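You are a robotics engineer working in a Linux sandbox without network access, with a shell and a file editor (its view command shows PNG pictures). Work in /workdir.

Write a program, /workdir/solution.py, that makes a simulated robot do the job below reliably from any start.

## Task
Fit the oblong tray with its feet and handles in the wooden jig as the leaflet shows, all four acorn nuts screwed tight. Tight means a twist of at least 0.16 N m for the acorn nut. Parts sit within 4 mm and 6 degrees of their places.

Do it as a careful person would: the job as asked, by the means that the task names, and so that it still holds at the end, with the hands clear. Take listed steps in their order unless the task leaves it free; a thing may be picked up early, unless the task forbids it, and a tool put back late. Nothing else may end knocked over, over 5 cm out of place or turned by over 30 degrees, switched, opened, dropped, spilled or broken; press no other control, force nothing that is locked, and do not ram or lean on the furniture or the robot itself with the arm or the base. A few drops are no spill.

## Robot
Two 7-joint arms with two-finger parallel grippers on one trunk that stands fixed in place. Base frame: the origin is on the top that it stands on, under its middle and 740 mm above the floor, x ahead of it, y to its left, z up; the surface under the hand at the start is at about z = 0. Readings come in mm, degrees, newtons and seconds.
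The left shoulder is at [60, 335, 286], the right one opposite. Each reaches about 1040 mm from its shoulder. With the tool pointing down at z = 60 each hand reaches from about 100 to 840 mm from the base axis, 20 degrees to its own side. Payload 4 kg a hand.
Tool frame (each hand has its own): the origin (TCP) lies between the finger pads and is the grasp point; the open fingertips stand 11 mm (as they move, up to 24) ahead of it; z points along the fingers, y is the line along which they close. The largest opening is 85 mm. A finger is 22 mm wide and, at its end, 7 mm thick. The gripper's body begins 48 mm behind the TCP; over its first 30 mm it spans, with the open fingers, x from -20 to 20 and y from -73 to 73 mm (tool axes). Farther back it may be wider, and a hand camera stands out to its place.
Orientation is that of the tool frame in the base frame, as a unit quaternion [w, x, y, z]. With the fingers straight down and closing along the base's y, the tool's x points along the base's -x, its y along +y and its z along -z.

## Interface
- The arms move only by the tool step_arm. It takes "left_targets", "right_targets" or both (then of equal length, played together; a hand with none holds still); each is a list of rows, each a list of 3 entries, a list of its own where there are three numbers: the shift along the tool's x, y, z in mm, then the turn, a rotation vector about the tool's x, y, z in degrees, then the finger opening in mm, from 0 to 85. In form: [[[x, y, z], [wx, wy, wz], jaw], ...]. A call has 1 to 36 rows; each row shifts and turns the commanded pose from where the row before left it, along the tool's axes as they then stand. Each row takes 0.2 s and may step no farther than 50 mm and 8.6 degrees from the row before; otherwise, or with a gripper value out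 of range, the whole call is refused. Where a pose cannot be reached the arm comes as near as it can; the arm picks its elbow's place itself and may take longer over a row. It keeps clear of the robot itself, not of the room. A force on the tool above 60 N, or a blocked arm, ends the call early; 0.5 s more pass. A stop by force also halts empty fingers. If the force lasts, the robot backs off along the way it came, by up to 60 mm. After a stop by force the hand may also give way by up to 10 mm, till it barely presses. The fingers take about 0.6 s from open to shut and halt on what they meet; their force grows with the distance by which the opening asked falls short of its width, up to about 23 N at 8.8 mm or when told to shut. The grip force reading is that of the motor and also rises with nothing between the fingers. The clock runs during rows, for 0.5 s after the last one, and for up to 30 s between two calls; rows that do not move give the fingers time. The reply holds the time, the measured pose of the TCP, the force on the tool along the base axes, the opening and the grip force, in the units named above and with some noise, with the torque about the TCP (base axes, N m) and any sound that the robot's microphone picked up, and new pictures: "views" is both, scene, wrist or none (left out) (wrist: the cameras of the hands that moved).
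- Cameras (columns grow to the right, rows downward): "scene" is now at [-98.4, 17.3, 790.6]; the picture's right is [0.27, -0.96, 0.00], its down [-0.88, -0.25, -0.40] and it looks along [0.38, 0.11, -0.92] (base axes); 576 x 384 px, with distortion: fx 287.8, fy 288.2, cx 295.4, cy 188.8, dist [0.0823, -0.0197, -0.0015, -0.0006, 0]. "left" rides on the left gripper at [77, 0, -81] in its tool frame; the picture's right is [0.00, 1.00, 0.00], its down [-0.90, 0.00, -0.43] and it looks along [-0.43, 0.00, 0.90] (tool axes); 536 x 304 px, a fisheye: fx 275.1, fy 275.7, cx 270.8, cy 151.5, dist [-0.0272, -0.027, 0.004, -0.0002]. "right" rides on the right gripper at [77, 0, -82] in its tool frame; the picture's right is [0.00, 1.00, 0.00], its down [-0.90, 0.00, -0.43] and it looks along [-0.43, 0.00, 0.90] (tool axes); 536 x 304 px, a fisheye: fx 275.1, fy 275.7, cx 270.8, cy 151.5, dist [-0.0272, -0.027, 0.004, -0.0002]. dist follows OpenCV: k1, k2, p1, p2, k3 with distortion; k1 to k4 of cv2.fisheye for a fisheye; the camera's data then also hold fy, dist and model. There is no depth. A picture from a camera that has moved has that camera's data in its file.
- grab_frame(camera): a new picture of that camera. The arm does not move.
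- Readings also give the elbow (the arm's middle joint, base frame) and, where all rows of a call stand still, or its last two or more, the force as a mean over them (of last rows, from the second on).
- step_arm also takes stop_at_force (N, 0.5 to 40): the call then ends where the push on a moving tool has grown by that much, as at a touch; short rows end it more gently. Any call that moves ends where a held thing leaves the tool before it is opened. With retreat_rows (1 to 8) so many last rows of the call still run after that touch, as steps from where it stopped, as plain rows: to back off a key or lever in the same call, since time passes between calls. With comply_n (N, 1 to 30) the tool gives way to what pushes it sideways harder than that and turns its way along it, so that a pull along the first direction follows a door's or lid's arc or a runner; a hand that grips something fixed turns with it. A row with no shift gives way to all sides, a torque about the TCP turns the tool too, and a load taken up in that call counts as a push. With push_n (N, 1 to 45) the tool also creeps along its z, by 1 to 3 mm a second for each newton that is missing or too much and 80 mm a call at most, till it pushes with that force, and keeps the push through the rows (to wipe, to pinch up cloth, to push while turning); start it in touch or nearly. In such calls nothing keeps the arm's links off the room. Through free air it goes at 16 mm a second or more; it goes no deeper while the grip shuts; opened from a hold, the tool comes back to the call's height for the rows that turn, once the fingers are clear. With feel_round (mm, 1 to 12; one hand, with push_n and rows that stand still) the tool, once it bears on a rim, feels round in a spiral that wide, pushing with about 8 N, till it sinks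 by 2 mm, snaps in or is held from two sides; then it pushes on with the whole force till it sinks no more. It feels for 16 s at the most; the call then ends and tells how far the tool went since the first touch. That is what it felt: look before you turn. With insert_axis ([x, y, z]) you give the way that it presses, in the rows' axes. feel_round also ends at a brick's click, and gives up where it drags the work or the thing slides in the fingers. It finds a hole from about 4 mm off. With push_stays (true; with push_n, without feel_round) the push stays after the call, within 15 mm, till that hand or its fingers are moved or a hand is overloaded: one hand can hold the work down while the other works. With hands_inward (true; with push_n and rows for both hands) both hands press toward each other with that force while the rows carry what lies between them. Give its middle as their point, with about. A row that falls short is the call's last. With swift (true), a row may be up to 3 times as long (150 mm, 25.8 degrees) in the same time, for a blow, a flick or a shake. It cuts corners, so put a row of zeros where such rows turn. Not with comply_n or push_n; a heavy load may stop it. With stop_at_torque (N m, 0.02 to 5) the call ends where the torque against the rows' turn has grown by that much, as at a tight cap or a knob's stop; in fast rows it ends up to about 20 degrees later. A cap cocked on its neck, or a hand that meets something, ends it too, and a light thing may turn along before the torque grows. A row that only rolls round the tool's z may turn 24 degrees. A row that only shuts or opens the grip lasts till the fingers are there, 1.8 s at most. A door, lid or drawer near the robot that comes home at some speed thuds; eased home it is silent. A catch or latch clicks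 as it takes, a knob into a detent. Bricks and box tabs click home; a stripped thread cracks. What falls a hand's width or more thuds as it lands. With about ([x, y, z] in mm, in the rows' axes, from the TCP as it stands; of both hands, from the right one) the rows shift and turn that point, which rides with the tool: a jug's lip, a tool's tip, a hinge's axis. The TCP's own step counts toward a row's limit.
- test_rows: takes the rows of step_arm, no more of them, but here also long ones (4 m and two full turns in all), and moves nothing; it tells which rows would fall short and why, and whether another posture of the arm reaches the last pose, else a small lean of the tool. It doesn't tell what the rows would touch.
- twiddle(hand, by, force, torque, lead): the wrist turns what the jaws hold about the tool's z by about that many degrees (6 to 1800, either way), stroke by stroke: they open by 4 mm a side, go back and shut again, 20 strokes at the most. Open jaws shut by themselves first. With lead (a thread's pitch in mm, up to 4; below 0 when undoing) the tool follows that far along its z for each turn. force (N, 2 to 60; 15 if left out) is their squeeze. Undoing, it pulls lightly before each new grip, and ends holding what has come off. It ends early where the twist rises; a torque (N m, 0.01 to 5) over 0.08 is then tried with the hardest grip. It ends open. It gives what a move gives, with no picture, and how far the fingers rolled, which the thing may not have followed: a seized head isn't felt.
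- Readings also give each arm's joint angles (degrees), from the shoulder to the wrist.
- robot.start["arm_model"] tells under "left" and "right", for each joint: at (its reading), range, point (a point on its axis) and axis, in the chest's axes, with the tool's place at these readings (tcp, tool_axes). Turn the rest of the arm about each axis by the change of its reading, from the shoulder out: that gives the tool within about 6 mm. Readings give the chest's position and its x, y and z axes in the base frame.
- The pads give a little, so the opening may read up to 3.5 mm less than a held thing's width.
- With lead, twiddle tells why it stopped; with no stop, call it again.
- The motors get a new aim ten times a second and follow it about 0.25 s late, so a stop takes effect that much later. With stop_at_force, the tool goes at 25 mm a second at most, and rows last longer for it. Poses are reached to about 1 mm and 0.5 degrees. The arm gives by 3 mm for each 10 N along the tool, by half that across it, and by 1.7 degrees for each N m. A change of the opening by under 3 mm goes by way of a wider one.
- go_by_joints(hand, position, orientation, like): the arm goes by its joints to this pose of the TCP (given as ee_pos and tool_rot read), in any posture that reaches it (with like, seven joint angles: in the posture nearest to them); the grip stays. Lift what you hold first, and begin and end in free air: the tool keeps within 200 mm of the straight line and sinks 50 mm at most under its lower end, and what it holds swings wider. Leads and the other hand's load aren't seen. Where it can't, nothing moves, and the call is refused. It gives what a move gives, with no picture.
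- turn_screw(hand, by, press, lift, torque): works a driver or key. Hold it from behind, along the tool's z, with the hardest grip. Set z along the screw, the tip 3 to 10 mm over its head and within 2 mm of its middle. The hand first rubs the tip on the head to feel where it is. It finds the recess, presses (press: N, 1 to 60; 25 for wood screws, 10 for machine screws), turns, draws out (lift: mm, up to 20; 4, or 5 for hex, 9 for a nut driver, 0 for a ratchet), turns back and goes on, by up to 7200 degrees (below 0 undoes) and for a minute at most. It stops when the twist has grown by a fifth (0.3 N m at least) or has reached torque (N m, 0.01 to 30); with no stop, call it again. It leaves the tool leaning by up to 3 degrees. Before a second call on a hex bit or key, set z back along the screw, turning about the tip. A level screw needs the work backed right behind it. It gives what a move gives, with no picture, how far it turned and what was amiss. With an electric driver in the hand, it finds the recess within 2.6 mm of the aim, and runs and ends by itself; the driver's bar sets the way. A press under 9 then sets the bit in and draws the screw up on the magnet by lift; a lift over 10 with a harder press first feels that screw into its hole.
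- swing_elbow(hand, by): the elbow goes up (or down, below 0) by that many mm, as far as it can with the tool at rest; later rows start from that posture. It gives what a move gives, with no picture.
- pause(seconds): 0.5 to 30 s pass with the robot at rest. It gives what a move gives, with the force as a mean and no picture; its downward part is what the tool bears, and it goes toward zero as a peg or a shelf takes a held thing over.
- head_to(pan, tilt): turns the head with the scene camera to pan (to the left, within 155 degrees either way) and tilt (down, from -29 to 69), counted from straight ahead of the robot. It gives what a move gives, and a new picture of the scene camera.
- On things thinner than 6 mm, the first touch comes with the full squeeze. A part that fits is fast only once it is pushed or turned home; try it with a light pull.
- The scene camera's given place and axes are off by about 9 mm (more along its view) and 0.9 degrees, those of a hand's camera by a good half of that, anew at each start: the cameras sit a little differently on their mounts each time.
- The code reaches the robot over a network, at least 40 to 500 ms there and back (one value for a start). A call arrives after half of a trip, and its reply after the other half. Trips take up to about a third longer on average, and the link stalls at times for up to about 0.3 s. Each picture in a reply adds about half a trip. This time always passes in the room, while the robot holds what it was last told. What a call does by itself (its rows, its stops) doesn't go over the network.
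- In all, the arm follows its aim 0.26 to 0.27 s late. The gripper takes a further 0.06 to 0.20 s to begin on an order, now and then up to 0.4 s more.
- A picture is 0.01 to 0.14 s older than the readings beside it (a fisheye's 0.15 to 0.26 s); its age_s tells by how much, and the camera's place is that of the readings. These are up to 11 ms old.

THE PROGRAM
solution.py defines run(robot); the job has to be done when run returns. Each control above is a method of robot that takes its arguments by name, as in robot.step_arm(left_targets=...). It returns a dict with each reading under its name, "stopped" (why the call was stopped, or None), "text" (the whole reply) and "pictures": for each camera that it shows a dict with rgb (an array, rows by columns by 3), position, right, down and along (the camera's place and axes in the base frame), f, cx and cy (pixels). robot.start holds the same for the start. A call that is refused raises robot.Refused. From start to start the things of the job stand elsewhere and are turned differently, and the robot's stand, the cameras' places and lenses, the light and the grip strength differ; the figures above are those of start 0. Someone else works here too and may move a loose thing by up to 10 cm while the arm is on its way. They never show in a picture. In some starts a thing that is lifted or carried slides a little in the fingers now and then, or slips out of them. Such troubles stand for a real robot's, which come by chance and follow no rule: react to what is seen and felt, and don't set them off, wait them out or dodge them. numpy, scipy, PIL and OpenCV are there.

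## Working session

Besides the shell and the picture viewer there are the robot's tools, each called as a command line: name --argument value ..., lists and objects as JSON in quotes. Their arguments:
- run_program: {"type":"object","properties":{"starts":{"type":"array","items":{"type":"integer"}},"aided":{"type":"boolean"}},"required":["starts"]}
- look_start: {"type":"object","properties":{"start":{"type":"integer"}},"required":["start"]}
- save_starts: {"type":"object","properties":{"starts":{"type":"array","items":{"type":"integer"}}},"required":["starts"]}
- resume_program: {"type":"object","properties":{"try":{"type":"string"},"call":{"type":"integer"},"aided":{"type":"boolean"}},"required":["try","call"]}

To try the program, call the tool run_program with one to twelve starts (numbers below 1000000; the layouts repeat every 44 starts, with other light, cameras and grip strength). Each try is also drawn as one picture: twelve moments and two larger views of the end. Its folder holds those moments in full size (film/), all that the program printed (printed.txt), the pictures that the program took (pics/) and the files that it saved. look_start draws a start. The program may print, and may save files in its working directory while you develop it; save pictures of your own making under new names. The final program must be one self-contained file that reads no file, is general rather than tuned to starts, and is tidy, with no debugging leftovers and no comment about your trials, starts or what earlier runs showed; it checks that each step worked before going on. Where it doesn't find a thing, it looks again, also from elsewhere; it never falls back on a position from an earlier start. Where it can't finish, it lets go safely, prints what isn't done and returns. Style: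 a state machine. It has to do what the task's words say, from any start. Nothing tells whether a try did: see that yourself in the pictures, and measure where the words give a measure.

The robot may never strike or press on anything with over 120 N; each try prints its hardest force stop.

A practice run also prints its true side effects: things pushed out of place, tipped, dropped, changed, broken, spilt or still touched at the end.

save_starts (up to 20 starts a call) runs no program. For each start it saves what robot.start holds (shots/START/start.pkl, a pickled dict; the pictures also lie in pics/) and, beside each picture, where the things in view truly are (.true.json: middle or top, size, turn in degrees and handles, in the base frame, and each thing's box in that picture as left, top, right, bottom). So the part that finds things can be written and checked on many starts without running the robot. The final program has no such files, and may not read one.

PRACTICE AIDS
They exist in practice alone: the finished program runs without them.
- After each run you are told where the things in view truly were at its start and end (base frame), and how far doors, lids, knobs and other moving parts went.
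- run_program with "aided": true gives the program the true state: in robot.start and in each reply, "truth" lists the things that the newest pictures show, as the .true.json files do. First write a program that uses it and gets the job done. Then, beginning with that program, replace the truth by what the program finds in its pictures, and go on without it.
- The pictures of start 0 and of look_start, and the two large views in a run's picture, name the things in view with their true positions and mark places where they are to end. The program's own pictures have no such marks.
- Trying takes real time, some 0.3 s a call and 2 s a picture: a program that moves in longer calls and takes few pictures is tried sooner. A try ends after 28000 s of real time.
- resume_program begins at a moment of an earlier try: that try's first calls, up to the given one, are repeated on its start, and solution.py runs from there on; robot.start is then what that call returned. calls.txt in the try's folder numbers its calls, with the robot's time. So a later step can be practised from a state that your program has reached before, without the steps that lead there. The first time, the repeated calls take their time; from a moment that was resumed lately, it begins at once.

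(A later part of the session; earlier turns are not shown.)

```bash
cd /workdir && sed -n 1240,1842p solution.py
```

```text
def pinch(frame, pitch, across, back):
    """The tool pose that closes along the frame's y on the frame's origin, `back` from the fingertips."""
    return frame @ turn(y=pitch) @ DOWN @ shift(-across, 0, back - TIP)


def pinch_down_to(frame, pitch, depth, across=0.0):
    """A pinch whose lowest corner lies `depth` under the frame's origin."""
    sin, cos = np.sin(np.radians(pitch)), np.cos(np.radians(pitch))
    across -= 5 * sin
    return pinch(frame, pitch, across, (depth - PAD * abs(sin) - across * sin) / cos)


@dataclass
class Holds:
    """The ways to hold a part: tool poses in its frame, and how poor each is."""
    tools: np.ndarray
    costs: np.ndarray
    width: float        # what the opening reads with the part held
    opening: float      # before the grip
    release: float      # after it


@lru_cache(maxsize=None)
def holds_of(kind, fallen=False):
    pitches = (0, 10, -10, 20, -20, 30, -30, 40, -40, 50, -50)
    if fallen:
        height, across, back, sizes = {'foot': (22, 3.5, 6.5, (22.5, 42, 40)), 'nut': (17, 3.5, 6.5, (23.5, 42, 40)),
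                                       'handle': (31, 7, 4, (50.5, 66, 64))}[kind]
        ways = [(pinch(upright(0, 0, height, yaw), sign * pitch, sign * across * (pitch < 60), back),
                 abs(pitch - 45) / 15)
                for yaw in range(0, 360, 180 if kind == 'handle' else 15)
                for pitch in (35, 45, 55, 72, 90) for sign in (1, -1)]
    elif kind == 'tray':
        sizes = (3.5, 14, 14)
        ways = [(pinch_down_to(turn(z=side) @ shift(x, -87.7, 6.3) @ turn(x=33) @ upright(0, 0, 11, yaw), pitch, 11),
                 (pitch / 25) ** 2 + (x / 16) ** 2)
                for side in (0, 180) for yaw in (0, 180) for x in (0, 12, -12, 24, -24) for pitch in pitches]
    elif kind == 'handle':
        sizes = (12, 36, 26)
        ways = [(pinch(upright(0, 0, 44.5, yaw), pitch, 0, TIP - 2), (pitch / 35) ** 2)
                for yaw in (90, 270) for pitch in pitches + (60, -60)]
    else:
        height, depth, sizes = {'foot': (22, 13, (22.5, 38, 36)), 'nut': (13, 10, (23.5, 38, 32))}[kind]
        ways = [(pinch_down_to(upright(0, 0, height, yaw), pitch, depth, across), (pitch / 25) ** 2 + (across / 6) ** 2)
                for yaw in range(0, 360, 15) for pitch in pitches
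                for across in ((0, 5, -5) if abs(pitch) < 15 else (0,))]
    return Holds(*map(np.array, zip(*ways)), *sizes)


def makeshift_pinches(part):
    """Where else a small part can be pinched: frames on it, its width there, and how poor a hold that is."""
    if part.kind == 'handle':   # across its bow, or by an end of its plate
        yield [upright(0, 0, 31, yaw) for yaw in (0, 180)], 50.5, 0
        yield [shift(0, y, 1.5) @ turn(x=angle) for y in (50, -50) for angle in (90, -90)], 3, 1
        return
    height, width, length = {'foot': (22, 22.5, 47), 'nut': (12, 23.5, 29)}[part.kind]
    yield [upright(0, 0, height, yaw) for yaw in range(0, 360, 15)], width, 0
    yield [shift(z=length / 2) @ turn(x=angle) for angle in (90, -90)], length, 0
    if part.kind == 'nut':      # it is nearly a ball, so any way round will do
        yield [inverse(part.pose) @ upright(*part.centre, yaw) for yaw in range(0, 360, 15)], 26, 2


def makeshift_holds(part):
    """Holds with the very fingertips, which will only do for getting a small part out of a corner."""
    for frames, size, penalty in makeshift_pinches(part):
        choices = list(itertools.product(frames, range(-180, 180, 15), (0, 3.5, -3.5, 7, -7), (2.5, 4, 7)))
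        tools = np.array([pinch(*choice) for choice in choices])
        costs = np.array([(side / 7) ** 2 + (4 / back) ** 2 + penalty for _, _, side, back in choices])
        corners = box((-PAD, PAD), (-size / 2 - 12, size / 2 + 12), (TIP,))
        heights = (part.pose @ tools)[:, 2] @ np.c_[corners, np.ones(4)].T - underside(part.kind, part.pose)
        astride = (size > 20) | (np.abs(tools[:, 1, 3]) > 36)
        clear = (heights.min(1) > 1.2) & (tools[:, 2, 2] < 0.72) & astride
        yield Holds(tools[clear], costs[clear], size, size + 11, size + 11)


def stops_round(tools, back, up):
    """For each tool pose: itself, drawn back along the fingers, and lifted."""
    return np.stack([tools, tools @ shift(z=-back / 2), tools @ shift(z=-back), shift(z=up) @ tools], 1)


def turned_about(pivot, angle):
    """A turn about the upright through a pose, clockwise as seen from above."""
    return shift(*place(pivot)) @ turn(z=-angle) @ shift(*-place(pivot))


def equivalents(kind, pose):
    return np.array([pose @ turn(z=yaw) for yaw in range(0, 360, SYMMETRY[kind])])


def laid(kind, pose, slope=None):
    """A part's pose on the table with its middle over the origin: turned as it is, or tipped to that slope."""
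    if slope is not None:
        pose = turn(*unit(np.cross((0, 0, 1), pose[:3, 2])) * (slope - tilt_of(pose))) @ pose
    return shift(*-carry(pose, middle(kind))[:2], -underside(kind, pose)) @ pose


@dataclass
class Transfer:
    """A way for one arm to take a part to a goal."""
    cost: float
    skew: float         # the share of the cost that is due to a poor hold
    side: str
    holds: Holds
    grasp: np.ndarray   # the tool's pose in the part's frame
    goal: np.ndarray


def place_costs(space, places, release, twist_about=None):
    stops = stops_round(places, 40, 25)
    if twist_about is not None:
        twisted = [turned_about(twist_about, share * FIRST_TURN) @ stops[:, :1] for share in (0.5, 1)]
        stops = np.concatenate([stops, *twisted], 1)
    return space.cost(stops, hand_balls(release))


def transfers(space, part, holds, goals, tool, twist, tried):
    """The best ways for the space's arm, with its tool at `tool`, to take the part to a goal and maybe twist it there.

    It shuns the tool poses that have been tried before.
    """
    picks = part.pose @ holds.tools
    costs = np.where(picks[:, 2, 2] < -0.45, holds.costs + 4 * np.abs(picks[:, 2, 1]), np.inf)
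    upper = np.isfinite(costs)
    if upper.any():
        stops = stops_round(picks[upper], HOVER, 15)
        costs[upper] += (swing(picks[upper], tool) + space.cost(stops, hand_balls(round(holds.opening)))
                         + space.blindness(stops[:, :3], part.centre).sum(1))
    for before in tried:
        costs += 3 * ((np.linalg.norm(picks[:, :3, 3] - place(before), axis=1) < 20) & (swing(picks, before) < 0.06))
    order, found = np.argsort(costs)[:np.count_nonzero(np.isfinite(costs))], []
    for batch in (order[first:first + 24] for first in range(0, len(order), 24)):
        places = (goals[:, None] @ holds.tools[batch]).reshape(-1, 4, 4)
        extra = place_costs(space, places, round(holds.release), goals[0] if twist else None)
        turns = posture(space.side, places)[0] - np.tile(posture(space.side, picks[batch])[0], (len(goals), 1))
        extra += np.abs(turns).max(1) / (100 if part.kind == 'tray' else 700)
        totals = costs[batch] + extra.reshape(len(goals), -1)
        found += [Transfer(total.min(), holds.costs[n], space.side, holds, holds.tools[n], goals[total.argmin()])
                  for n, total in zip(batch, totals.T) if np.isfinite(total.min())]
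        if len(found) >= 30:
            break
    return found


@dataclass
class Stroke:
    """A way to turn a nut beside its handle: the tool rolls to and fro about a pose that closes across the handle."""
    tool: np.ndarray
    first: int
    last: int
    cost: float = 0.0

    def at(self, roll):
        return self.tool @ turn(z=roll)

    def roll_of(self, tool):
        return yaw_of(inverse(self.tool) @ tool)

    def rows(self, start, end):
        """The poses from one roll to another; the first, which hardly moves, gives the fingers time."""
        return [self.at(roll) for roll in np.linspace(start, end, int(np.ceil(abs(end - start) / 23.9)) + 1)]


def strokes(space, nut, tool):
    """The strokes that the space's arm, with its tool at `tool`, has room for."""
    found = []
    outward = stance_of(space.side, nut @ DOWN)[0]
    rolls = ((-47, 47), (-47, 0), (0, 47), (-23, 23))
    for lean, across, (first, last) in itertools.product((0, 3, 6), (90, 270), rolls):
        leaning = turn(z=outward) @ turn(y=-lean) @ turn(z=yaw_of(nut) - outward + across)
        stroke = Stroke(shift(*carry(nut, (0, 0, 13))) @ leaning @ DOWN @ shift(z=-16), first, last)
        along = np.array([stroke.at(roll) for roll in np.linspace(first, last, 9)])
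        stops = np.concatenate([along, along[[0, -1]] @ shift(z=-40)])
        stroke.cost = (space.cost(stops[None], hand_balls(STROKE_OPENING))[0] + swing(along[:1], tool)[0]
                       + lean + 94 / (last - first))
        found.append(stroke)
    return [stroke for stroke in found if np.isfinite(stroke.cost)]


# ---------------------------------------------------------------- spotting the small parts

# How each part can rest on a level surface: the slope of its axis, and the height of its origin.
RESTS = {'foot': ((0, 0), (90, 11.4)), 'nut': ((0, 0), (89, 11.6), (119, 19.2)), 'handle': ((0, 0), (95.5, 10.2))}
SLOPES = {'foot': (0, 35, 62, 90, 120), 'nut': (0, 45, 89, 119), 'handle': (0, 40, 70, 95.5, 120)}


def resting(kind, slope, height, yaw):
    """A part's pose on a level surface, with its middle over the origin."""
    pose = upright(0, 0, height, yaw) @ turn(y=slope)
    return shift(*carry(pose, middle(kind)) * (-1, -1, 0)) @ pose


def yaws_of(kind, slope):
    """Turns about the upright that are close enough together for a fit to start from."""
    if slope:
        return range(0, 360, {'foot': 24, 'nut': 45, 'handle': 12}[kind])
    return {'foot': (0, 30, 60), 'nut': (0,), 'handle': range(0, 180, 10)}[kind]


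def outline_pixels(lens, kind, pose):
    pixels = lens.project(carry(pose, np.vstack(SHAPES[kind])))
    return np.split(pixels, np.cumsum([len(piece) for piece in SHAPES[kind]])[:-1])


def paint(pieces, size):
    image = np.zeros(size, np.uint8)
    for pixels in pieces:
        cv2.fillConvexPoly(image, cv2.convexHull(np.round(pixels * 8).astype(np.int32)), 1, shift=3)
    return image


def shadow(lens, thing, margin):
    """The pixels that a thing covers, with a margin round them."""
    image = paint(outline_pixels(lens, thing.kind, thing.pose), (lens.height, lens.width))
    return cv2.dilate(image, np.ones((2 * margin + 1, 2 * margin + 1))) > 0


def evidence_of(view, bench):
    """For each pixel: 1 where it shows a loose part, -1 where it doesn't, 0 where the view can't tell."""
    lens, size = view.lens, view.clear.shape
    rays = lens.rays(np.stack(np.meshgrid(np.arange(1, size[1], 3), np.arange(1, size[0], 3)), -1))

    def hits(z):
        return place(lens.pose) + rays * ((z - lens.pose[2, 3]) / np.minimum(rays[..., 2:], -1e-3))

    def grown(mask):
        mask = cv2.dilate(mask.astype(np.uint8), np.ones((3, 3)))
        return cv2.resize(mask, size[::-1], interpolation=cv2.INTER_NEAREST) > 0

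    blind = (plan_value(bench.top, hits(10)) < 8) | behind_leaflet(bench.leaflet, place(lens.pose), hits(0))
    on_jig = bench.over_jig(hits(0)) | bench.over_jig(hits(JIG_TOP))
    on_tray = np.zeros_like(on_jig)
    for tray in bench.parts('tray'):
        floor, band, rim = (tray_radius(tray.pose, hits(tray.pose[2, 3] + z)) for z in (0, 12, 23))
        on_tray |= (floor < 0.93) | (rim < 1.03)
        blind |= ((band < 0.96) | (rim < 1.02)) & ((band > 0.93) | (rim > 0.97))     # the rim's band is of brass too
    plain = 2 * np.maximum(view.contrast('part'), view.likeness('speck') * (not lens.fisheye)) - 1
    unclear = np.maximum(view.likeness('glare'), view.likeness('brass') * grown(on_tray))
    strict = np.maximum(2 * view.likeness('bare brass') - 1, unclear - 1)
    evidence = np.where(grown(on_jig | on_tray), strict, plain) * (view.clear & ~grown(blind))
    for slot in bench.slots:
        if slot.filled and slot.kind != 'tray':
            evidence[shadow(lens, slot, 3) & ~grown(on_tray & (slot.kind == 'foot'))] = 0
    return evidence.astype(np.float32)


def unclaimed(evidence, lens, bench):
    """The evidence without that of the parts that are sure."""
    evidence = evidence.copy()
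    for part in bench.small_parts():
        if part.sure:
            evidence[shadow(lens, part, 2)] = 0
    return evidence


def patches_of(evidence):
    return cv2.morphologyEx((evidence > 0).astype(np.uint8), cv2.MORPH_CLOSE, np.ones((3, 3)))


def agreement(evidence, lens, kind, pose):
    """How much evidence a part's silhouette covers, and what share of it can be seen."""
    covered = evidence[paint(outline_pixels(lens, kind, pose), evidence.shape) > 0]
    area = max(len(covered), 1)
    return covered.sum() - 0.1 * np.count_nonzero(covered == 0), covered.sum() / area, np.count_nonzero(covered) / area


class Blob:
    """A patch of a view's evidence, at a scale at which silhouettes are quickly tried on it."""

    def __init__(self, view, evidence, mask):
        self.lens, self.centre = view.lens, vec(columns.mean(), rows.mean())
        self.zoom = 0.7 / view.sharpness(self.lens.on_level(self.centre, 15))
        self.corner = vec(columns.min(), rows.min()) - 100 / self.zoom
        self.size = (vec(np.ptp(columns), np.ptp(rows)) * self.zoom + 200).astype(int)
        own = np.where(cv2.dilate(mask.astype(np.uint8), np.ones((5, 5))) > 0, evidence, np.minimum(evidence, 0))
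        self.patch = cv2.warpAffine(own, np.c_[np.eye(2), -self.corner] * self.zoom, tuple(self.size)) - 0.08

    def cover(self, kind, pose):
        """How much of the evidence a silhouette covers where it fits best, and the pixel of the part's middle there."""
        pieces = [pixels * self.zoom for pixels in outline_pixels(self.lens, kind, pose)]
        low, high = np.vstack(pieces).min(0), np.vstack(pieces).max(0)
        template = paint([pixels - low for pixels in pieces], np.minimum(high - low + 2, self.size)[::-1].astype(int))
        _, gain, _, where = cv2.minMaxLoc(cv2.matchTemplate(self.patch, template.astype(np.float32), cv2.TM_CCORR))
        return gain, self.lens.project(carry(pose, middle(kind))) + self.corner + (where - low) / self.zoom


def guesses(blob, bench):
    """For each kind, standing and lying, the pose on a level surface whose silhouette covers most of a blob."""
    levels = {0.0, JIG_TOP, *(tray.pose[2, 3] + TRAY_FLOOR for tray in bench.parts('tray'))}
    for (kind, rests), level in itertools.product(RESTS.items(), levels):
        for rest in rests[:2]:
            poses = [resting(kind, *rest, yaw) for yaw in yaws_of(kind, rest[0])]
            height = level + carry(poses[0], middle(kind))[2]
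            spot = blob.lens.on_level(blob.centre, height)
            if level in bench.level(spot + box((-12, 12), (-12, 12), (0,))):
                gain, pixel, pose = max(((*blob.cover(kind, shift(*spot[:2], level) @ pose), pose) for pose in poses),
                                        key=lambda guess: guess[0])
< truncated lines 299-349 >
...ind)) for part in (one, other))
    return np.min(cdist(first[:, :2], second[:, :2]) - first[:, 3:] - second[:, 3]) < -6


def notice(view, bench, wanted):
    """Brings the bench's small loose parts up to date with a view; once things may have fallen, it only gives hints."""
    evidence = evidence_of(view, bench)
    for hint in [part for part in bench.small_parts() if not part.sure and wanted(place(part.pose))]:
        _, purity, seen = agreement(evidence, view.lens, hint.kind, hint.pose)
        pixel = view.lens.project(hint.centre)
        if seen > 0.6 and purity < -0.5 * seen and np.all((pixel > 8) & (pixel < vec(*evidence.shape[::-1]) - 8)):
            bench.loose.remove(hint)
    for sighting in spot(view, bench, evidence if bench.untouched else unclaimed(evidence, view.lens, bench), wanted):
        rivals = [part for part in bench.small_parts() if overlap(part, sighting)]
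        if all(sighting.quality > min(0.7, part.quality) and (bench.untouched or not part.sure) for part in rivals):
            kept = min(rivals, key=lambda part: apart(part.pose, sighting.pose), default=sighting)
            kept.kind, kept.pose, kept.quality = sighting.kind, sighting.pose, sighting.quality
            kept.sure = bench.untouched and kept.quality >= WELL_SEEN and not kept.astray
            bench.loose = [part for part in bench.loose if part not in rivals] + [kept]


# ---------------------------------------------------------------- making out a part from several sides

def blob_near(view, evidence, point):
    """The largest blob of evidence round a point, or None."""
    _, labels, statistics, centres = cv2.connectedComponentsWithStats(patches_of(evidence))
    scale = view.sharpness(point)
    distances = np.linalg.norm(centres - view.lens.project(point), axis=1) / scale
    areas = statistics[:, 4] / scale ** 2 * ramp(distances, 60, 15)
    areas[0] = 0
    return Blob(view, evidence, labels == areas.argmax()) if areas.max() > 80 else None


def crossing(blobs, pixels, near):
    """The point that comes nearest to the rays through a pixel of each blob's view."""
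    rays = [blob.lens.rays(pixel) for blob, pixel in zip(blobs, pixels)]
    normals = [np.eye(3) - np.outer(ray, ray) for ray in rays]
    pulls = [normal @ place(blob.lens.pose) for normal, blob in zip(normals, blobs)]
    return np.linalg.solve(sum(normals) + 1e-3 * np.eye(3), sum(pulls) + 1e-3 * near)


def rough_poses(blobs, point):
    """The kinds and poses whose silhouettes cover most of the blobs."""
    centre, options = crossing(blobs, [blob.centre for blob in blobs], point), []
    for kind, slopes in SLOPES.items():
        for slope, yaw in ((slope, yaw) for slope in slopes for yaw in yaws_of(kind, slope)):
            pose = turn(z=yaw) @ turn(y=slope) @ shift(*-middle(kind))
            gains, pixels = zip(*[blob.cover(kind, shift(*centre) @ pose) for blob in blobs])
            options.append((sum(gains), kind, shift(*crossing(blobs, pixels, point)) @ pose))
    options.sort(key=lambda option: -option[0])
    return [(kind, pose) for gain, kind, pose in options[:12] if gain >= 0.85 * options[0][0]]


def at_rest(views, bench, kind, found):
    """A fitted pose, brought flat onto the surface under it if it stands on the table or the views allow that."""
    centre, axis = carry(found.pose, middle(kind)), found.pose[:3, 2]
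    slope, height = min(RESTS[kind], key=lambda rest: abs(rest[0] - tilt_of(found.pose)))
    yaw = np.degrees(np.arctan2(axis[1], axis[0])) if slope else yaw_of(found.pose)
    pose = shift(*centre[:2], float(bench.level(centre))) @ resting(kind, slope, height, yaw)
    sinks = abs(carry(pose, middle(kind))[2] - centre[2])
    if abs(slope - tilt_of(found.pose)) < (22 if kind == 'nut' else 12) and sinks < 4.5:
        flat = fit(kind, pose, views, FLAT, (3, 2, 1.5))
        if flat.match > found.match - 0.12 or not Thing(kind, pose).astray:
            return flat.pose
    return found.pose


def examine(views, bench, point):
    """The small part near a point, however it lies; None if the views show none."""
    evidences = [unclaimed(evidence_of(view, bench), view.lens, bench) for view in views]
    blobs = [blob for blob in map(blob_near, views, evidences, itertools.repeat(point)) if blob]
    resting_poses = sorted((guess for blob in blobs for guess in guesses(blob, bench)), key=lambda guess: -guess[0])
    best, most = None, 0
    for kind, pose in [guess[1:] for guess in resting_poses[:4]] + (rough_poses(blobs, point) if blobs[1:] else []):
        found = fit(kind, pose, views, (5, 5, 5, 15, 15, 15), (5, 3, 2, 1.5, 1.5))
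        gains, purities, _ = zip(*[agreement(evidence, view.lens, kind, found.pose)
                                   for evidence, view in zip(evidences, views)])
        gain = sum(gain / view.sharpness(point) ** 2 for gain, view in zip(gains, views)) * (found.snug + 0.3)
        likely = found.match > 0.65 - 0.05 * len(views) and max(purities) > 0.15
        if likely and gain > most and -5 < underside(kind, found.pose) < CLUTTER:
            best, most = (kind, found), gain
    return best and Thing(best[0], at_rest(views, bench, *best), best[1].match)


def examine_tray(views, pose):
    """The tray, which lies about at that pose, on the table or on top of something; None if the views don't show it."""
    starts = [pose]
    for view in views:
        found, eye = search(view, 'tray', cells_near(place(pose), 170)), place(view.lens.pose)
        starts += [shift(*(eye - place(found.pose)) * z / eye[2]) @ found.pose for z in (0, 25, 50) if found]
    found = max((fit('tray', start, views, (20, 20, 20, 6, 6, 6), (24, 16, 10, 6, 4, 3, 2, 1.5)) for start in starts),
                key=lambda found: found.match)
    pose = found.pose
    if abs(pose[2, 3]) < 6 and tilt_of(pose) < 3:
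        pose = fit('tray', upright(*place(pose)[:2], 0, yaw_of(pose)), views, FLAT, (8, 5, 3, 2, 1.5)).pose
    return Thing('tray', pose, found.match) if found.match > 0.45 else None


def find_holes(view, pose, grip):
    """The fit of the holes of a held tray, which may have sagged from that pose about the gripped point of its rim."""
    starts = [pose @ shift(*grip) @ turn(x=sag * np.sign(grip[1])) @ shift(*-grip) for sag in (0, 6, 13, 21, 30)]
    outline = max((fit('tray', start, [view], (6, 6, 6, 4, 4, 3), (16, 10, 6, 4, 3, 2, 1.5), axes=start)
                   for start in starts), key=lambda found: found.snug)
    return fit('holes', outline.pose, [view], (2, 2, 1.5, 0.6, 0.6, 1), (4, 3, 2, 1.5, 1.5), axes=outline.pose)


def relocate(view, part):
    """The pose of a part that should be where it was last seen; None if the view shows that it isn't there."""
    if part.kind == 'tray':
        found = fit('tray', part.pose, [view], FLAT, (24, 16, 10, 6, 4, 3, 2, 1.5))
        distance, angle = gap(found.pose, part.pose)
        return part.pose if found.match > 0.35 and distance < 10 and angle < 4 else None
    if part.astray:
        found = fit(part.kind, part.pose, [view], (2, 2, 2, 3, 3, 3))
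        return part.pose if found.match > 0.5 and gap(found.pose, part.pose)[0] < 5 or found.seen < 0.2 else None
    starts = [shift(x, y) @ part.pose @ turn(z=yaw) for x, y in ((0, 0), (3, 0), (-3, 0), (0, 3), (0, -3))
              for yaw in ((0, 30, -30) if part.kind == 'foot' else (0,))]
    found = max((fit(part.kind, start, [view], FLAT * (1, 1, 1, 1, 1, 3), (7, 4, 2, 1.5)) for start in starts),
                key=lambda found: found.snug)
    if found.seen < 0.2:
        return part.pose
    pose = found.pose if part.kind != 'nut' else upright(*place(found.pose), yaw_of(part.pose))
    return pose if found.match > 0.6 else None


# ---------------------------------------------------------------- getting about the bench

class Motion:
    """Moves the arms about the bench without touching anything; an idle arm waits at its resting place."""

    def __init__(self, rig, bench):
        self.rig, self.bench = rig, bench
        self.looks = []     # the target and the line of sight of each visit
        self.tried = []     # the tool poses at which a hand has gone for a part

    def space(self, arm, without=(), as_it_is=False):
        other = self.rig.other(arm)
        if as_it_is or other.load:
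            balls = [carry_balls(other.tool, tool_balls(other.width, other.load)), other.links()]
            balls += [own - (0, 0, 50, 0) for own in balls if other.load]     # it is about to come down
        else:
            balls = [carry_balls(other.home, hand_balls(OPEN)),
                     link_balls(other.side, posture(other.side, other.home)[1], wrist_of(other.home))]
        return Space(arm.side, self.bench.blocks(without), np.vstack([TRUNK, np.vstack(balls) + (0, 0, 0, 20)]))

    def travel(self, arm, end, jaw=None):
        jaw = arm.jaw if jaw is None else jaw
        for may_swing in (not arm.load, True):
            if may_swing:
                arm.raise_elbow()
            ways = self.space(arm, as_it_is=True).ways(arm.joints, arm.aim, end, max(jaw, arm.width), arm.load)
            way = next((way for way, _ in itertools.islice(ways, 4) if arm.manages(way)), None)
            if way:
                stop = arm.play(way, [jaw] * len(way))
                if stop:
                    raise Mishap(f'the {arm.side} arm was stopped on its way: {stop}')
                return
        raise NoWay(f'the {arm.side} arm finds no way to {place(end).round()}')

    def allows(self, arm, poses):
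        """Whether the arm can follow the poses without its elbow touching anything."""
        poses = np.array([arm.aim, *poses])
        return self.space(arm).bears(poses, trace(arm.side, arm.joints, poses)[0]) and arm.manages(list(poses[1:]))

    def rest(self, arm):
        """Takes a free arm to its resting place, and there into the posture that the plans expect."""
        if not arm.resting and not arm.load:
            with suppress(NoWay):
                self.travel(arm, arm.home)
            if not arm.resting or abs(arm.joints[2]) > 15:
                arm.unwind()

    def go(self, arm, end, jaw=None):
        self.rest(self.rig.other(arm))
        self.travel(arm, end, jaw)

    def visit(self, target, distances=(230, 290, 360), arms=None, yaws=range(0, 360, 30)):
        """A view of the target from a free hand's camera.

        If it can, it looks from another side than before, and toward the wall, so that no lamp glares on the metal.
        """
        options = []
        for arm in arms or [arm for arm in self.rig.arms if not arm.load]:
            tools, costs = viewpoints(target, distances, yaws)
            eyes, balls = (tools @ CAMERA)[:, :3, 3], tool_balls(max(arm.jaw, arm.width))
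            costs += self.space(arm).cost(tools[:, None], balls + (0, 0, 0, 8))
            costs += swing(tools, arm.aim) + 0.4 * arm.resting
            costs += 2 * ramp(unit(target - eyes) @ self.bench.wall[:3, 1], 0.3, -0.2)
            for before, sight in self.looks[-24:]:
                if np.linalg.norm(before - target) < 40:
                    costs += 2 * ramp(unit(target - eyes) @ sight, 0.75, 1)
            options += [(cost, arm, tool, eye) for cost, tool, eye in zip(costs, tools, eyes)
                        if np.isfinite(cost) and not behind_leaflet(self.bench.leaflet, eye, target)
                        and lowest(tool, balls) > CLUTTER]
        for _, arm, tool, eye in sorted(options, key=lambda option: option[0])[:12]:
            try:
                self.go(arm, tool)
            except NoWay:
                continue
            self.looks.append((target, unit(target - eye)))
            return self.rig.look(arm.side)
        raise NoWay(f'no hand can look at {target.round()}')

    def rehearse(self, arm, part, transfer):
        """Whether the arm can get through a whole transfer."""
        self.rest(self.rig.other(arm))
        holds = transfer.holds
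        pick, put = part.pose @ transfer.grasp, transfer.goal @ transfer.grasp
        load = Load(part.kind, inverse(transfer.grasp), holds.width)
        hover, lifted, over = pick @ shift(z=-HOVER), shift(z=12) @ pick, shift(z=25) @ put
        there, joints = next(self.space(arm).ways(arm.joints, arm.aim, hover, holds.opening), (None, None))
        if not there:
            return False
        joints = trace(arm.side, joints, np.array([pick, lifted]))[1]
        onward, _ = next(self.space(arm, [part]).ways(joints, lifted, over, holds.width, load), (None, None))
        return bool(onward) and arm.manages([*there, pick, *onward, put])

    def plan(self, part, families, goals, twist=False, most_skew=np.inf):
        """A rehearsed transfer of the part to one of the goals, with a hold of one of the families, or None."""
        options = []
        for arm in self.rig.arms if len(goals) else ():
            space = self.space(arm, [part])
            ways = [transfers(space, part, holds, goals, arm.aim, twist, self.tried) for holds in families]
            ways = sorted((way for way in itertools.chain(*ways) if way.skew <= most_skew), key=lambda way: way.cost)
            if ways:
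                options.append((ways[0].cost + 0.4 * arm.resting, arm, ways))
        for _, arm, ways in sorted(options, key=lambda option: option[0]):
            failed = []
            arm.raise_elbow()
            for transfer in ways:
                if len(failed) < 10 and all(gap(transfer.grasp, grasp)[1] > 17 for grasp in failed):
                    if self.rehearse(arm, part, transfer):
                        return transfer
                    failed.append(transfer.grasp)
        return None

    def free_places(self, kind, near, without=()):
        """Poses on clear table, within easy reach of both arms if there are any such, for setting a part down."""
        points = FLOOR_PLAN[::4, ::4].reshape(-1, 2)
        reach = np.array([np.linalg.norm(points - shoulder[:2], axis=1) for shoulder in SHOULDER.values()])
        scores = np.abs(reach - 500).max(0) + 0.2 * np.linalg.norm(points - near[:2], axis=1)
        ahead = (plan_value(self.bench.top, points) > 90) & (points[:, 0] > 180)
        poses = np.array([upright(*point, 0, yaw) for point in points[ahead][np.argsort(scores[ahead])][:400]
                          for yaw in range(0, 360, 45)])
        x, y, radius = {'tray': (55, 0, 130), 'handle': (0, 30, 70)}.get(kind, (0, 0, 65))
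        balls = carry_balls(poses, np.array([(x, y, 15, radius), (-x, -y, 15, radius)]))
        space = self.space(self.rig.arms[0], without)
        clear = ((space.to_blocks(balls, space.frames[:, 2, 3] > 0).min(-1) > 0)
                 & (plan_value(self.bench.top, balls) > radius) & (tray_radius(self.bench.jig, balls[..., :3], 95) > 1))
        chosen = []
        for pose in poses[clear.all(1)]:
            if len(chosen) < 32 and not any(0 < apart(pose, other) < 70 for other in chosen):
                chosen.append(pose)
        return np.array(chosen).reshape(-1, 4, 4)
```

```bash
cd /workdir && sed -n 1842,2160p solution.py
```

```text
# ---------------------------------------------------------------- the job

HEAD_POSES = ((0, 62), (-35, 58), (35, 58), (0, 45), (-75, 60), (75, 60))
CATCH = {'foot': 7.0, 'tray': 15.5, 'handle': 12.5, 'nut': 2.5}     # how high over its seat a part can catch
PLAY = {'foot': 2.0, 'tray': 3.5, 'handle': 10.5, 'nut': 1.3}        # how high over its seat it still counts as in
SLIDE = 8.0         # how far a part may have slid down in the fingers
NUT_HEIGHT = 29.0
TRAY_MOMENT = 0.36  # N m, on a hand that holds the tray by its long side
MOST_SAG = 15.0     # of the tray in the fingers
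TWISTS = (0.24, 0.21, 0.19)     # N m; a weak grip may slide at the higher ones
MOST_TRIES = 12     # at one part or slot
MOST_MISHAPS = 45
MOST_STEPS = 1200
PATIENCE = 5000     # seconds
BAD_NUMBERS = (ArithmeticError, LookupError, ValueError, cv2.error)     # what a useless picture can lead to


@dataclass
class Task:
    """A part on its way to a slot or, with no slot, to a free place on the table."""
    part: Thing
    slot: Slot = None
    transfer: Transfer = None
    arm: Arm = None
    misses: int = 0
    stroke: Stroke = None
    turned: float = 0.0


class Job:
    """The state machine: each state is a method that returns the next one, or None at the end."""

    def __init__(self, robot):
        self.rig = Rig(robot)
        self.bench = self.motion = self.task = self.scene = None
        self.stage = 'foot'     # the kind of part whose step has been begun
        self.upset = False      # whether something may have disturbed the assembly
        self.hunt, self.studied = None, []
        self.mishaps = 0

    def run(self):
        state, deadline = self.survey, self.rig.reading['time'] + PATIENCE
        for _ in range(MOST_STEPS):
            if not state or self.rig.reading['time'] > deadline or self.mishaps > MOST_MISHAPS:
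                break
            try:
                state = state()
            except (Mishap, *BAD_NUMBERS) as mishap:
                print(mishap)
                self.mishaps += 1
                state = self.recover
        self.finish()

    # ---- getting to know the bench

    def survey(self):
        """Finds the table, the jig, the leaflet and the wall with the head camera."""
        for camera in self.rig.cameras.values():
            camera.mount = np.zeros(6)
        for arm in self.rig.arms:
            arm.unwind()
        for pan, tilt in HEAD_POSES:
            self.rig.call('head_to', pan=pan, tilt=tilt)
            self.scene = self.rig.look('scene')
            top = find_table(self.scene)
            jig = search(self.scene, 'jig', (top > 70) & cells_near(vec(450, 0), 550))
            leaflet = jig and jig.match > 0.4 and self.find_leaflet(top, jig.pose)
            if leaflet:
                self.bench = Bench(top, jig.pose, leaflet.pose, find_wall(self.scene, jig.pose, leaflet.pose), doubt=25)
                self.motion = Motion(self.rig, self.bench)
                return self.measure_jig
        raise Mishap('the jig and the leaflet are not to be seen')

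    def find_leaflet(self, top, jig):
        return search(self.scene, 'leaflet', (top > 40) & cells_near(place(jig), 600) & ~cells_near(place(jig), 170))

    def measure_jig(self):
        """Looks at both ends of the jig from all round, which gives its place and how each camera sits."""
        bench, views = self.bench, []
        for arm in self.rig.arms:
            self.motion.looks.clear()
            for number, spin in enumerate((45, 135, 225, 315)):
                for end in (STUD_X, -STUD_X)[::(-1) ** number]:
                    target = carry(bench.jig, (end, 0, JIG_TOP))
                    yaw = stance_of(arm.side, shift(*target) @ DOWN)[0] + OUTWARD[arm.side] * spin
                    with suppress(NoWay):
                        views.append(self.motion.visit(target, (235, 290), [arm], (yaw, yaw - 25, yaw + 25)))
        bench.jig, matches = calibrate(rough_jig(views, bench.jig), views + [self.scene])
        for name in SIDES:
            if sum(match > 0.6 for view, match in zip(views, matches) if view.camera is self.rig.cameras[name]) < 3:
                raise Mishap(f'the {name} camera has not got the measure of the jig')
        bench.top, bench.slots, bench.doubt = find_table(self.scene), slots_of(bench.jig), 0
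        leaflet = self.find_leaflet(bench.top, bench.jig)
        rough = leaflet.pose if leaflet else bench.leaflet
        bench.leaflet = fit('leaflet', rough, views, FLAT, (22, 14, 8, 5, 3, 2)).pose
        bench.wall = find_wall(self.scene, bench.jig, bench.leaflet)
        self.overlook(self.scene)
        for view in views:
            self.notice(view)
        return self.choose

    def overlook(self, view):
        """Takes hints of where the tray and the small parts are from the head camera."""
        bench = self.bench
        if 'tray' in bench.missing():
            hidden = behind_leaflet(bench.leaflet, place(view.lens.pose), np.dstack([FLOOR_PLAN, 0 * bench.top]))
            tray = search(view, 'tray', (bench.top > 70) & ~hidden)
            if tray:
                bench.loose = bench.small_parts() + [Thing('tray', tray.pose)]
        notice(view, bench, lambda point: True)

    def notice(self, view):
        notice(view, self.bench, lambda point: view.sharpness(point) > 0.65)

    # ---- accounting for the parts

    def times_studied(self, part):
        return sum(np.linalg.norm((part.centre - point)[:2]) < 30 for point in self.studied)

    def hints(self):
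        """The hints that are worth a closer look; if a kind has one too many, one has been moved and all are in doubt."""
        balance = self.bench.balance()
        for part in self.bench.loose:
            if part.sure and balance[part.kind] > 0 and not self.times_studied(part):
                part.question()
        least = 0 if self.bench.missing() else WELL_SEEN
        return [part for part in self.bench.loose
                if not part.sure and part.quality >= least and self.times_studied(part) < 3]

    def take_stock(self):
        """Follows up the hints and, while a part is missing, looks further afield."""
        hints, missing = self.hints(), self.bench.missing()
        if hints:
            best = max(hints, key=lambda hint: (hint.kind == 'tray', hint.quality + 0.3 * (hint.kind in missing)))
            self.task = Task(best)
            return self.study
        if not missing:
            return self.choose
        self.hunt = self.hunt or self.look_further()
        for _ in self.hunt:
            return self.take_stock
        print(f'not to be found: a {" and a ".join(sorted(missing))}')
        return None

    def look_further(self):
        """Yields after each look: from the head, then from the hands all over the table; then it doubts every part."""
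        points = FLOOR_PLAN[::20, ::20].reshape(-1, 2)
        reach = np.min([np.linalg.norm(points - shoulder[:2], axis=1) for shoulder in SHOULDER.values()], 0)
        points = points[(plan_value(self.bench.top, points) > 0) & (reach < 900)]
        for _ in range(2):
            for arm in self.rig.arms:
                self.motion.rest(arm)
            for pan, tilt in HEAD_POSES:
                self.rig.call('head_to', pan=pan, tilt=tilt)
                self.overlook(self.rig.look('scene'))
            yield
            for point in sorted(points, key=lambda point: np.linalg.norm(point - place(self.bench.jig)[:2])):
                with suppress(NoWay):
                    self.notice(self.motion.visit(vec(*point, 0), (300, 360)))
                    yield
            for part in self.bench.loose:
                part.question()
            self.studied = []
            yield

    def study(self):
        """Looks at a hint from several sides, until it is plain what lies there and how."""
        bench, hint = self.bench, self.task.part
        point, views, found = hint.centre, [], None
        self.studied.append(point)
        with suppress(NoWay):
            while len(views) < 3 and not (found and found.kind != 'nut'):
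                views.append(self.motion.visit(point, (290, 350, 420) if hint.kind == 'tray' else (220, 270, 340)))
                if bench.untouched and hint.kind != 'tray':
                    self.notice(views[-1])
                    if hint.sure or hint not in bench.loose:
                        return self.take_stock
                if len(views) > 1:
                    found = self.make_out(views, hint)
        bench.loose.remove(hint)
        if found:
            hint.kind, hint.pose, hint.quality, hint.sure = found.kind, found.pose, 1.0, True
            self.admit(hint)
        for view in views:
            self.notice(view)
        return self.take_stock

    def make_out(self, views, hint):
        """What the views show at a hint, or None; a nut may have fallen onto a stud, where the handle half hides it."""
        if hint.kind == 'tray':
            return examine_tray(views, hint.pose)
        for slot in self.bench.slots:
            if self.stage == slot.kind == 'nut' and not slot.filled and apart(slot.pose, hint.pose) < 60:
                if sum(self.shows(view, slot) for view in views) > 1:
                    return Thing('nut', slot.entry)
        return examine(views, self.bench, hint.centre)

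    def admit(self, part):
        """Enters a part that has been made out: in its slot if it has come to rest right there, else as a loose one."""
        for slot in self.bench.slots:
            if not slot.filled and slot.holds(part) and slot.kind == self.bench.next_slot().kind:
                slot.filled = True
                return
        self.bench.loose.append(part)

    # ---- deciding what comes next

    def choose(self):
        """Clears away what has gone astray, then picks the next slot in the leaflet's order and a part for it."""
        bench, slot = self.bench, self.bench.next_slot()
        bench.doubt = 0
        if bench.missing() or self.hints():
            return self.take_stock
        bench.loose, self.hunt = [part for part in bench.loose if part.sure], None
        covered = any(part.kind == 'tray' and part.astray for part in bench.loose)
        if not covered and (self.upset or (slot and slot.kind) != self.stage):
            return self.inspect
        if not slot or slot.tries >= MOST_TRIES:
            return None
        for part in sorted(bench.loose, key=lambda part: part.kind != 'tray'):
            if (part.astray or self.in_the_way(part)) and part.tries < MOST_TRIES:
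                if self.take_on(part, None):
                    self.upset = part.astray
                    return self.approach
                if part.astray and part.tries < MOST_TRIES / 2:     # it may not lie quite as it seemed to
                    part.tries += 1
                    part.question()
                    self.studied = []
                    return self.take_stock
        if slot.filled:
            self.task = Task(None, slot)
            return self.reach_nut
        parts = sorted((part for part in bench.loose if part.kind == slot.kind and part.tries < MOST_TRIES),
                       key=lambda part: apart(part.pose, slot.pose) + 150 * part.tries - 1000 * part.set_aside)
        for goal, part in itertools.product((slot, None), parts):
            if self.take_on(part, goal):
                return self.approach
        slot.tries += 2
        for part in parts:
            part.question()
        raise Mishap(f'no hand can pick up a {slot.kind}')

    def in_the_way(self, part):
        """Whether the tray is due, and would hit or cover a small part."""
        ends = carry(part.pose, [(0, -20, 0), (0, 20, 0)]) if part.kind == 'handle' else part.centre
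        return (self.stage == 'tray' and part.kind != 'tray' and not part.set_aside
                and np.min(tray_radius(self.bench.jig, ends, 45)) < 1)

    def take_on(self, part, slot):
        """Plans a part's way to a slot, or with no slot to a free place; returns whether there is one."""
        usual = [holds_of(part.kind, part.fallen)]
        if not slot:
            places = self.motion.free_places(part.kind, part.centre, [part])
            transfer = self.motion.plan(part, usual, places)
            if not transfer and part.kind != 'tray':
                transfer = self.plan_rescue(part, places)
        elif part.kind == 'tray' or not part.astray:
            most_skew = np.inf if part.set_aside or part.kind == 'tray' else 1
            transfer = self.motion.plan(part, usual, equivalents(part.kind, slot.entry), part.kind == 'nut', most_skew)
        else:
            return False
        if transfer:
            self.task = Task(part, slot, transfer, self.rig.arms[SIDES.index(transfer.side)])
        return bool(transfer)

    def plan_rescue(self, part, places):
        """Plans to move a cornered part into the open, as near upright as can be, if need be close by the leaflet."""
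        families = list(makeshift_holds(part))
        slopes = [slope for slope, _ in RESTS[part.kind] if slope < tilt_of(part.pose) - 10] + [None]
        for self.bench.doubt, slope in itertools.product((-8, -16), slopes):
            transfer = self.motion.plan(part, families, places @ laid(part.kind, part.pose, slope))
            if transfer:
                return transfer
        self.bench.doubt = 0
        return None

    # ---- picking up

    def approach(self):
        """Brings the open hand near the part and looks whether it is still where it was seen."""
        task, part = self.task, self.task.part
        part.tries += 1
        pick = part.pose @ task.transfer.grasp
        self.motion.go(task.arm, pick @ shift(z=-HOVER), task.transfer.holds.opening)
        pose = relocate(self.rig.look(task.arm.side), part)
        if pose is not None:
            (distance, angle), part.pose = gap(part.pose, pose), pose
            return self.grasp if distance < 5 and angle < 8 else self.choose
        if part.tries % 3 == 0:     # it has been made out here again and again, so this view is a poor one
            return self.grasp
        part.question()
        self.studied = []
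        self.motion.tried.append(pick)
        return self.choose

    def grasp(self):
        """Closes the fingers on the part, notes how it sits in them, and lifts it."""
        arm, part = self.task.arm, self.task.part
        holds, tool = self.task.transfer.holds, part.pose @ self.task.transfer.grasp
        part.question()
        self.bench.untouched, self.studied = False, []
        self.motion.tried.append(tool)
        arm.move(tool @ shift(z=-42))
        arm.move(tool @ shift(z=-12), 4, stop_at_force=4)
        arm.glide(tool, 2, stop_at_force=4)
        if gap(arm.tool, tool)[0] > 3.5:
            raise Mishap(f'the fingers have met something beside the {part.kind}')
        if part.kind == 'tray' and part.tries % 3 and relocate(self.rig.look(arm.side), part) is None:
            raise Mishap('the tray is not where it was')
        arm.grip(0)
        if not max(1.2, holds.width - 3 - 4 * part.fallen) < arm.width < holds.width + 3.5 + 4 * part.fallen:
            raise Mishap(f'the fingers have missed the {part.kind}')
        arm.load = Load(part.kind, inverse(arm.tool) @ self.gripped(arm, part), arm.width)
        self.bench.loose.remove(part)
        arm.move(shift(z=12) @ arm.aim, 4)
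        if part.kind == 'tray' and part.tries % 3 and not part.astray and self.moment(arm) < 0.72 * TRAY_MOMENT:
            self.lay_down(arm)
```

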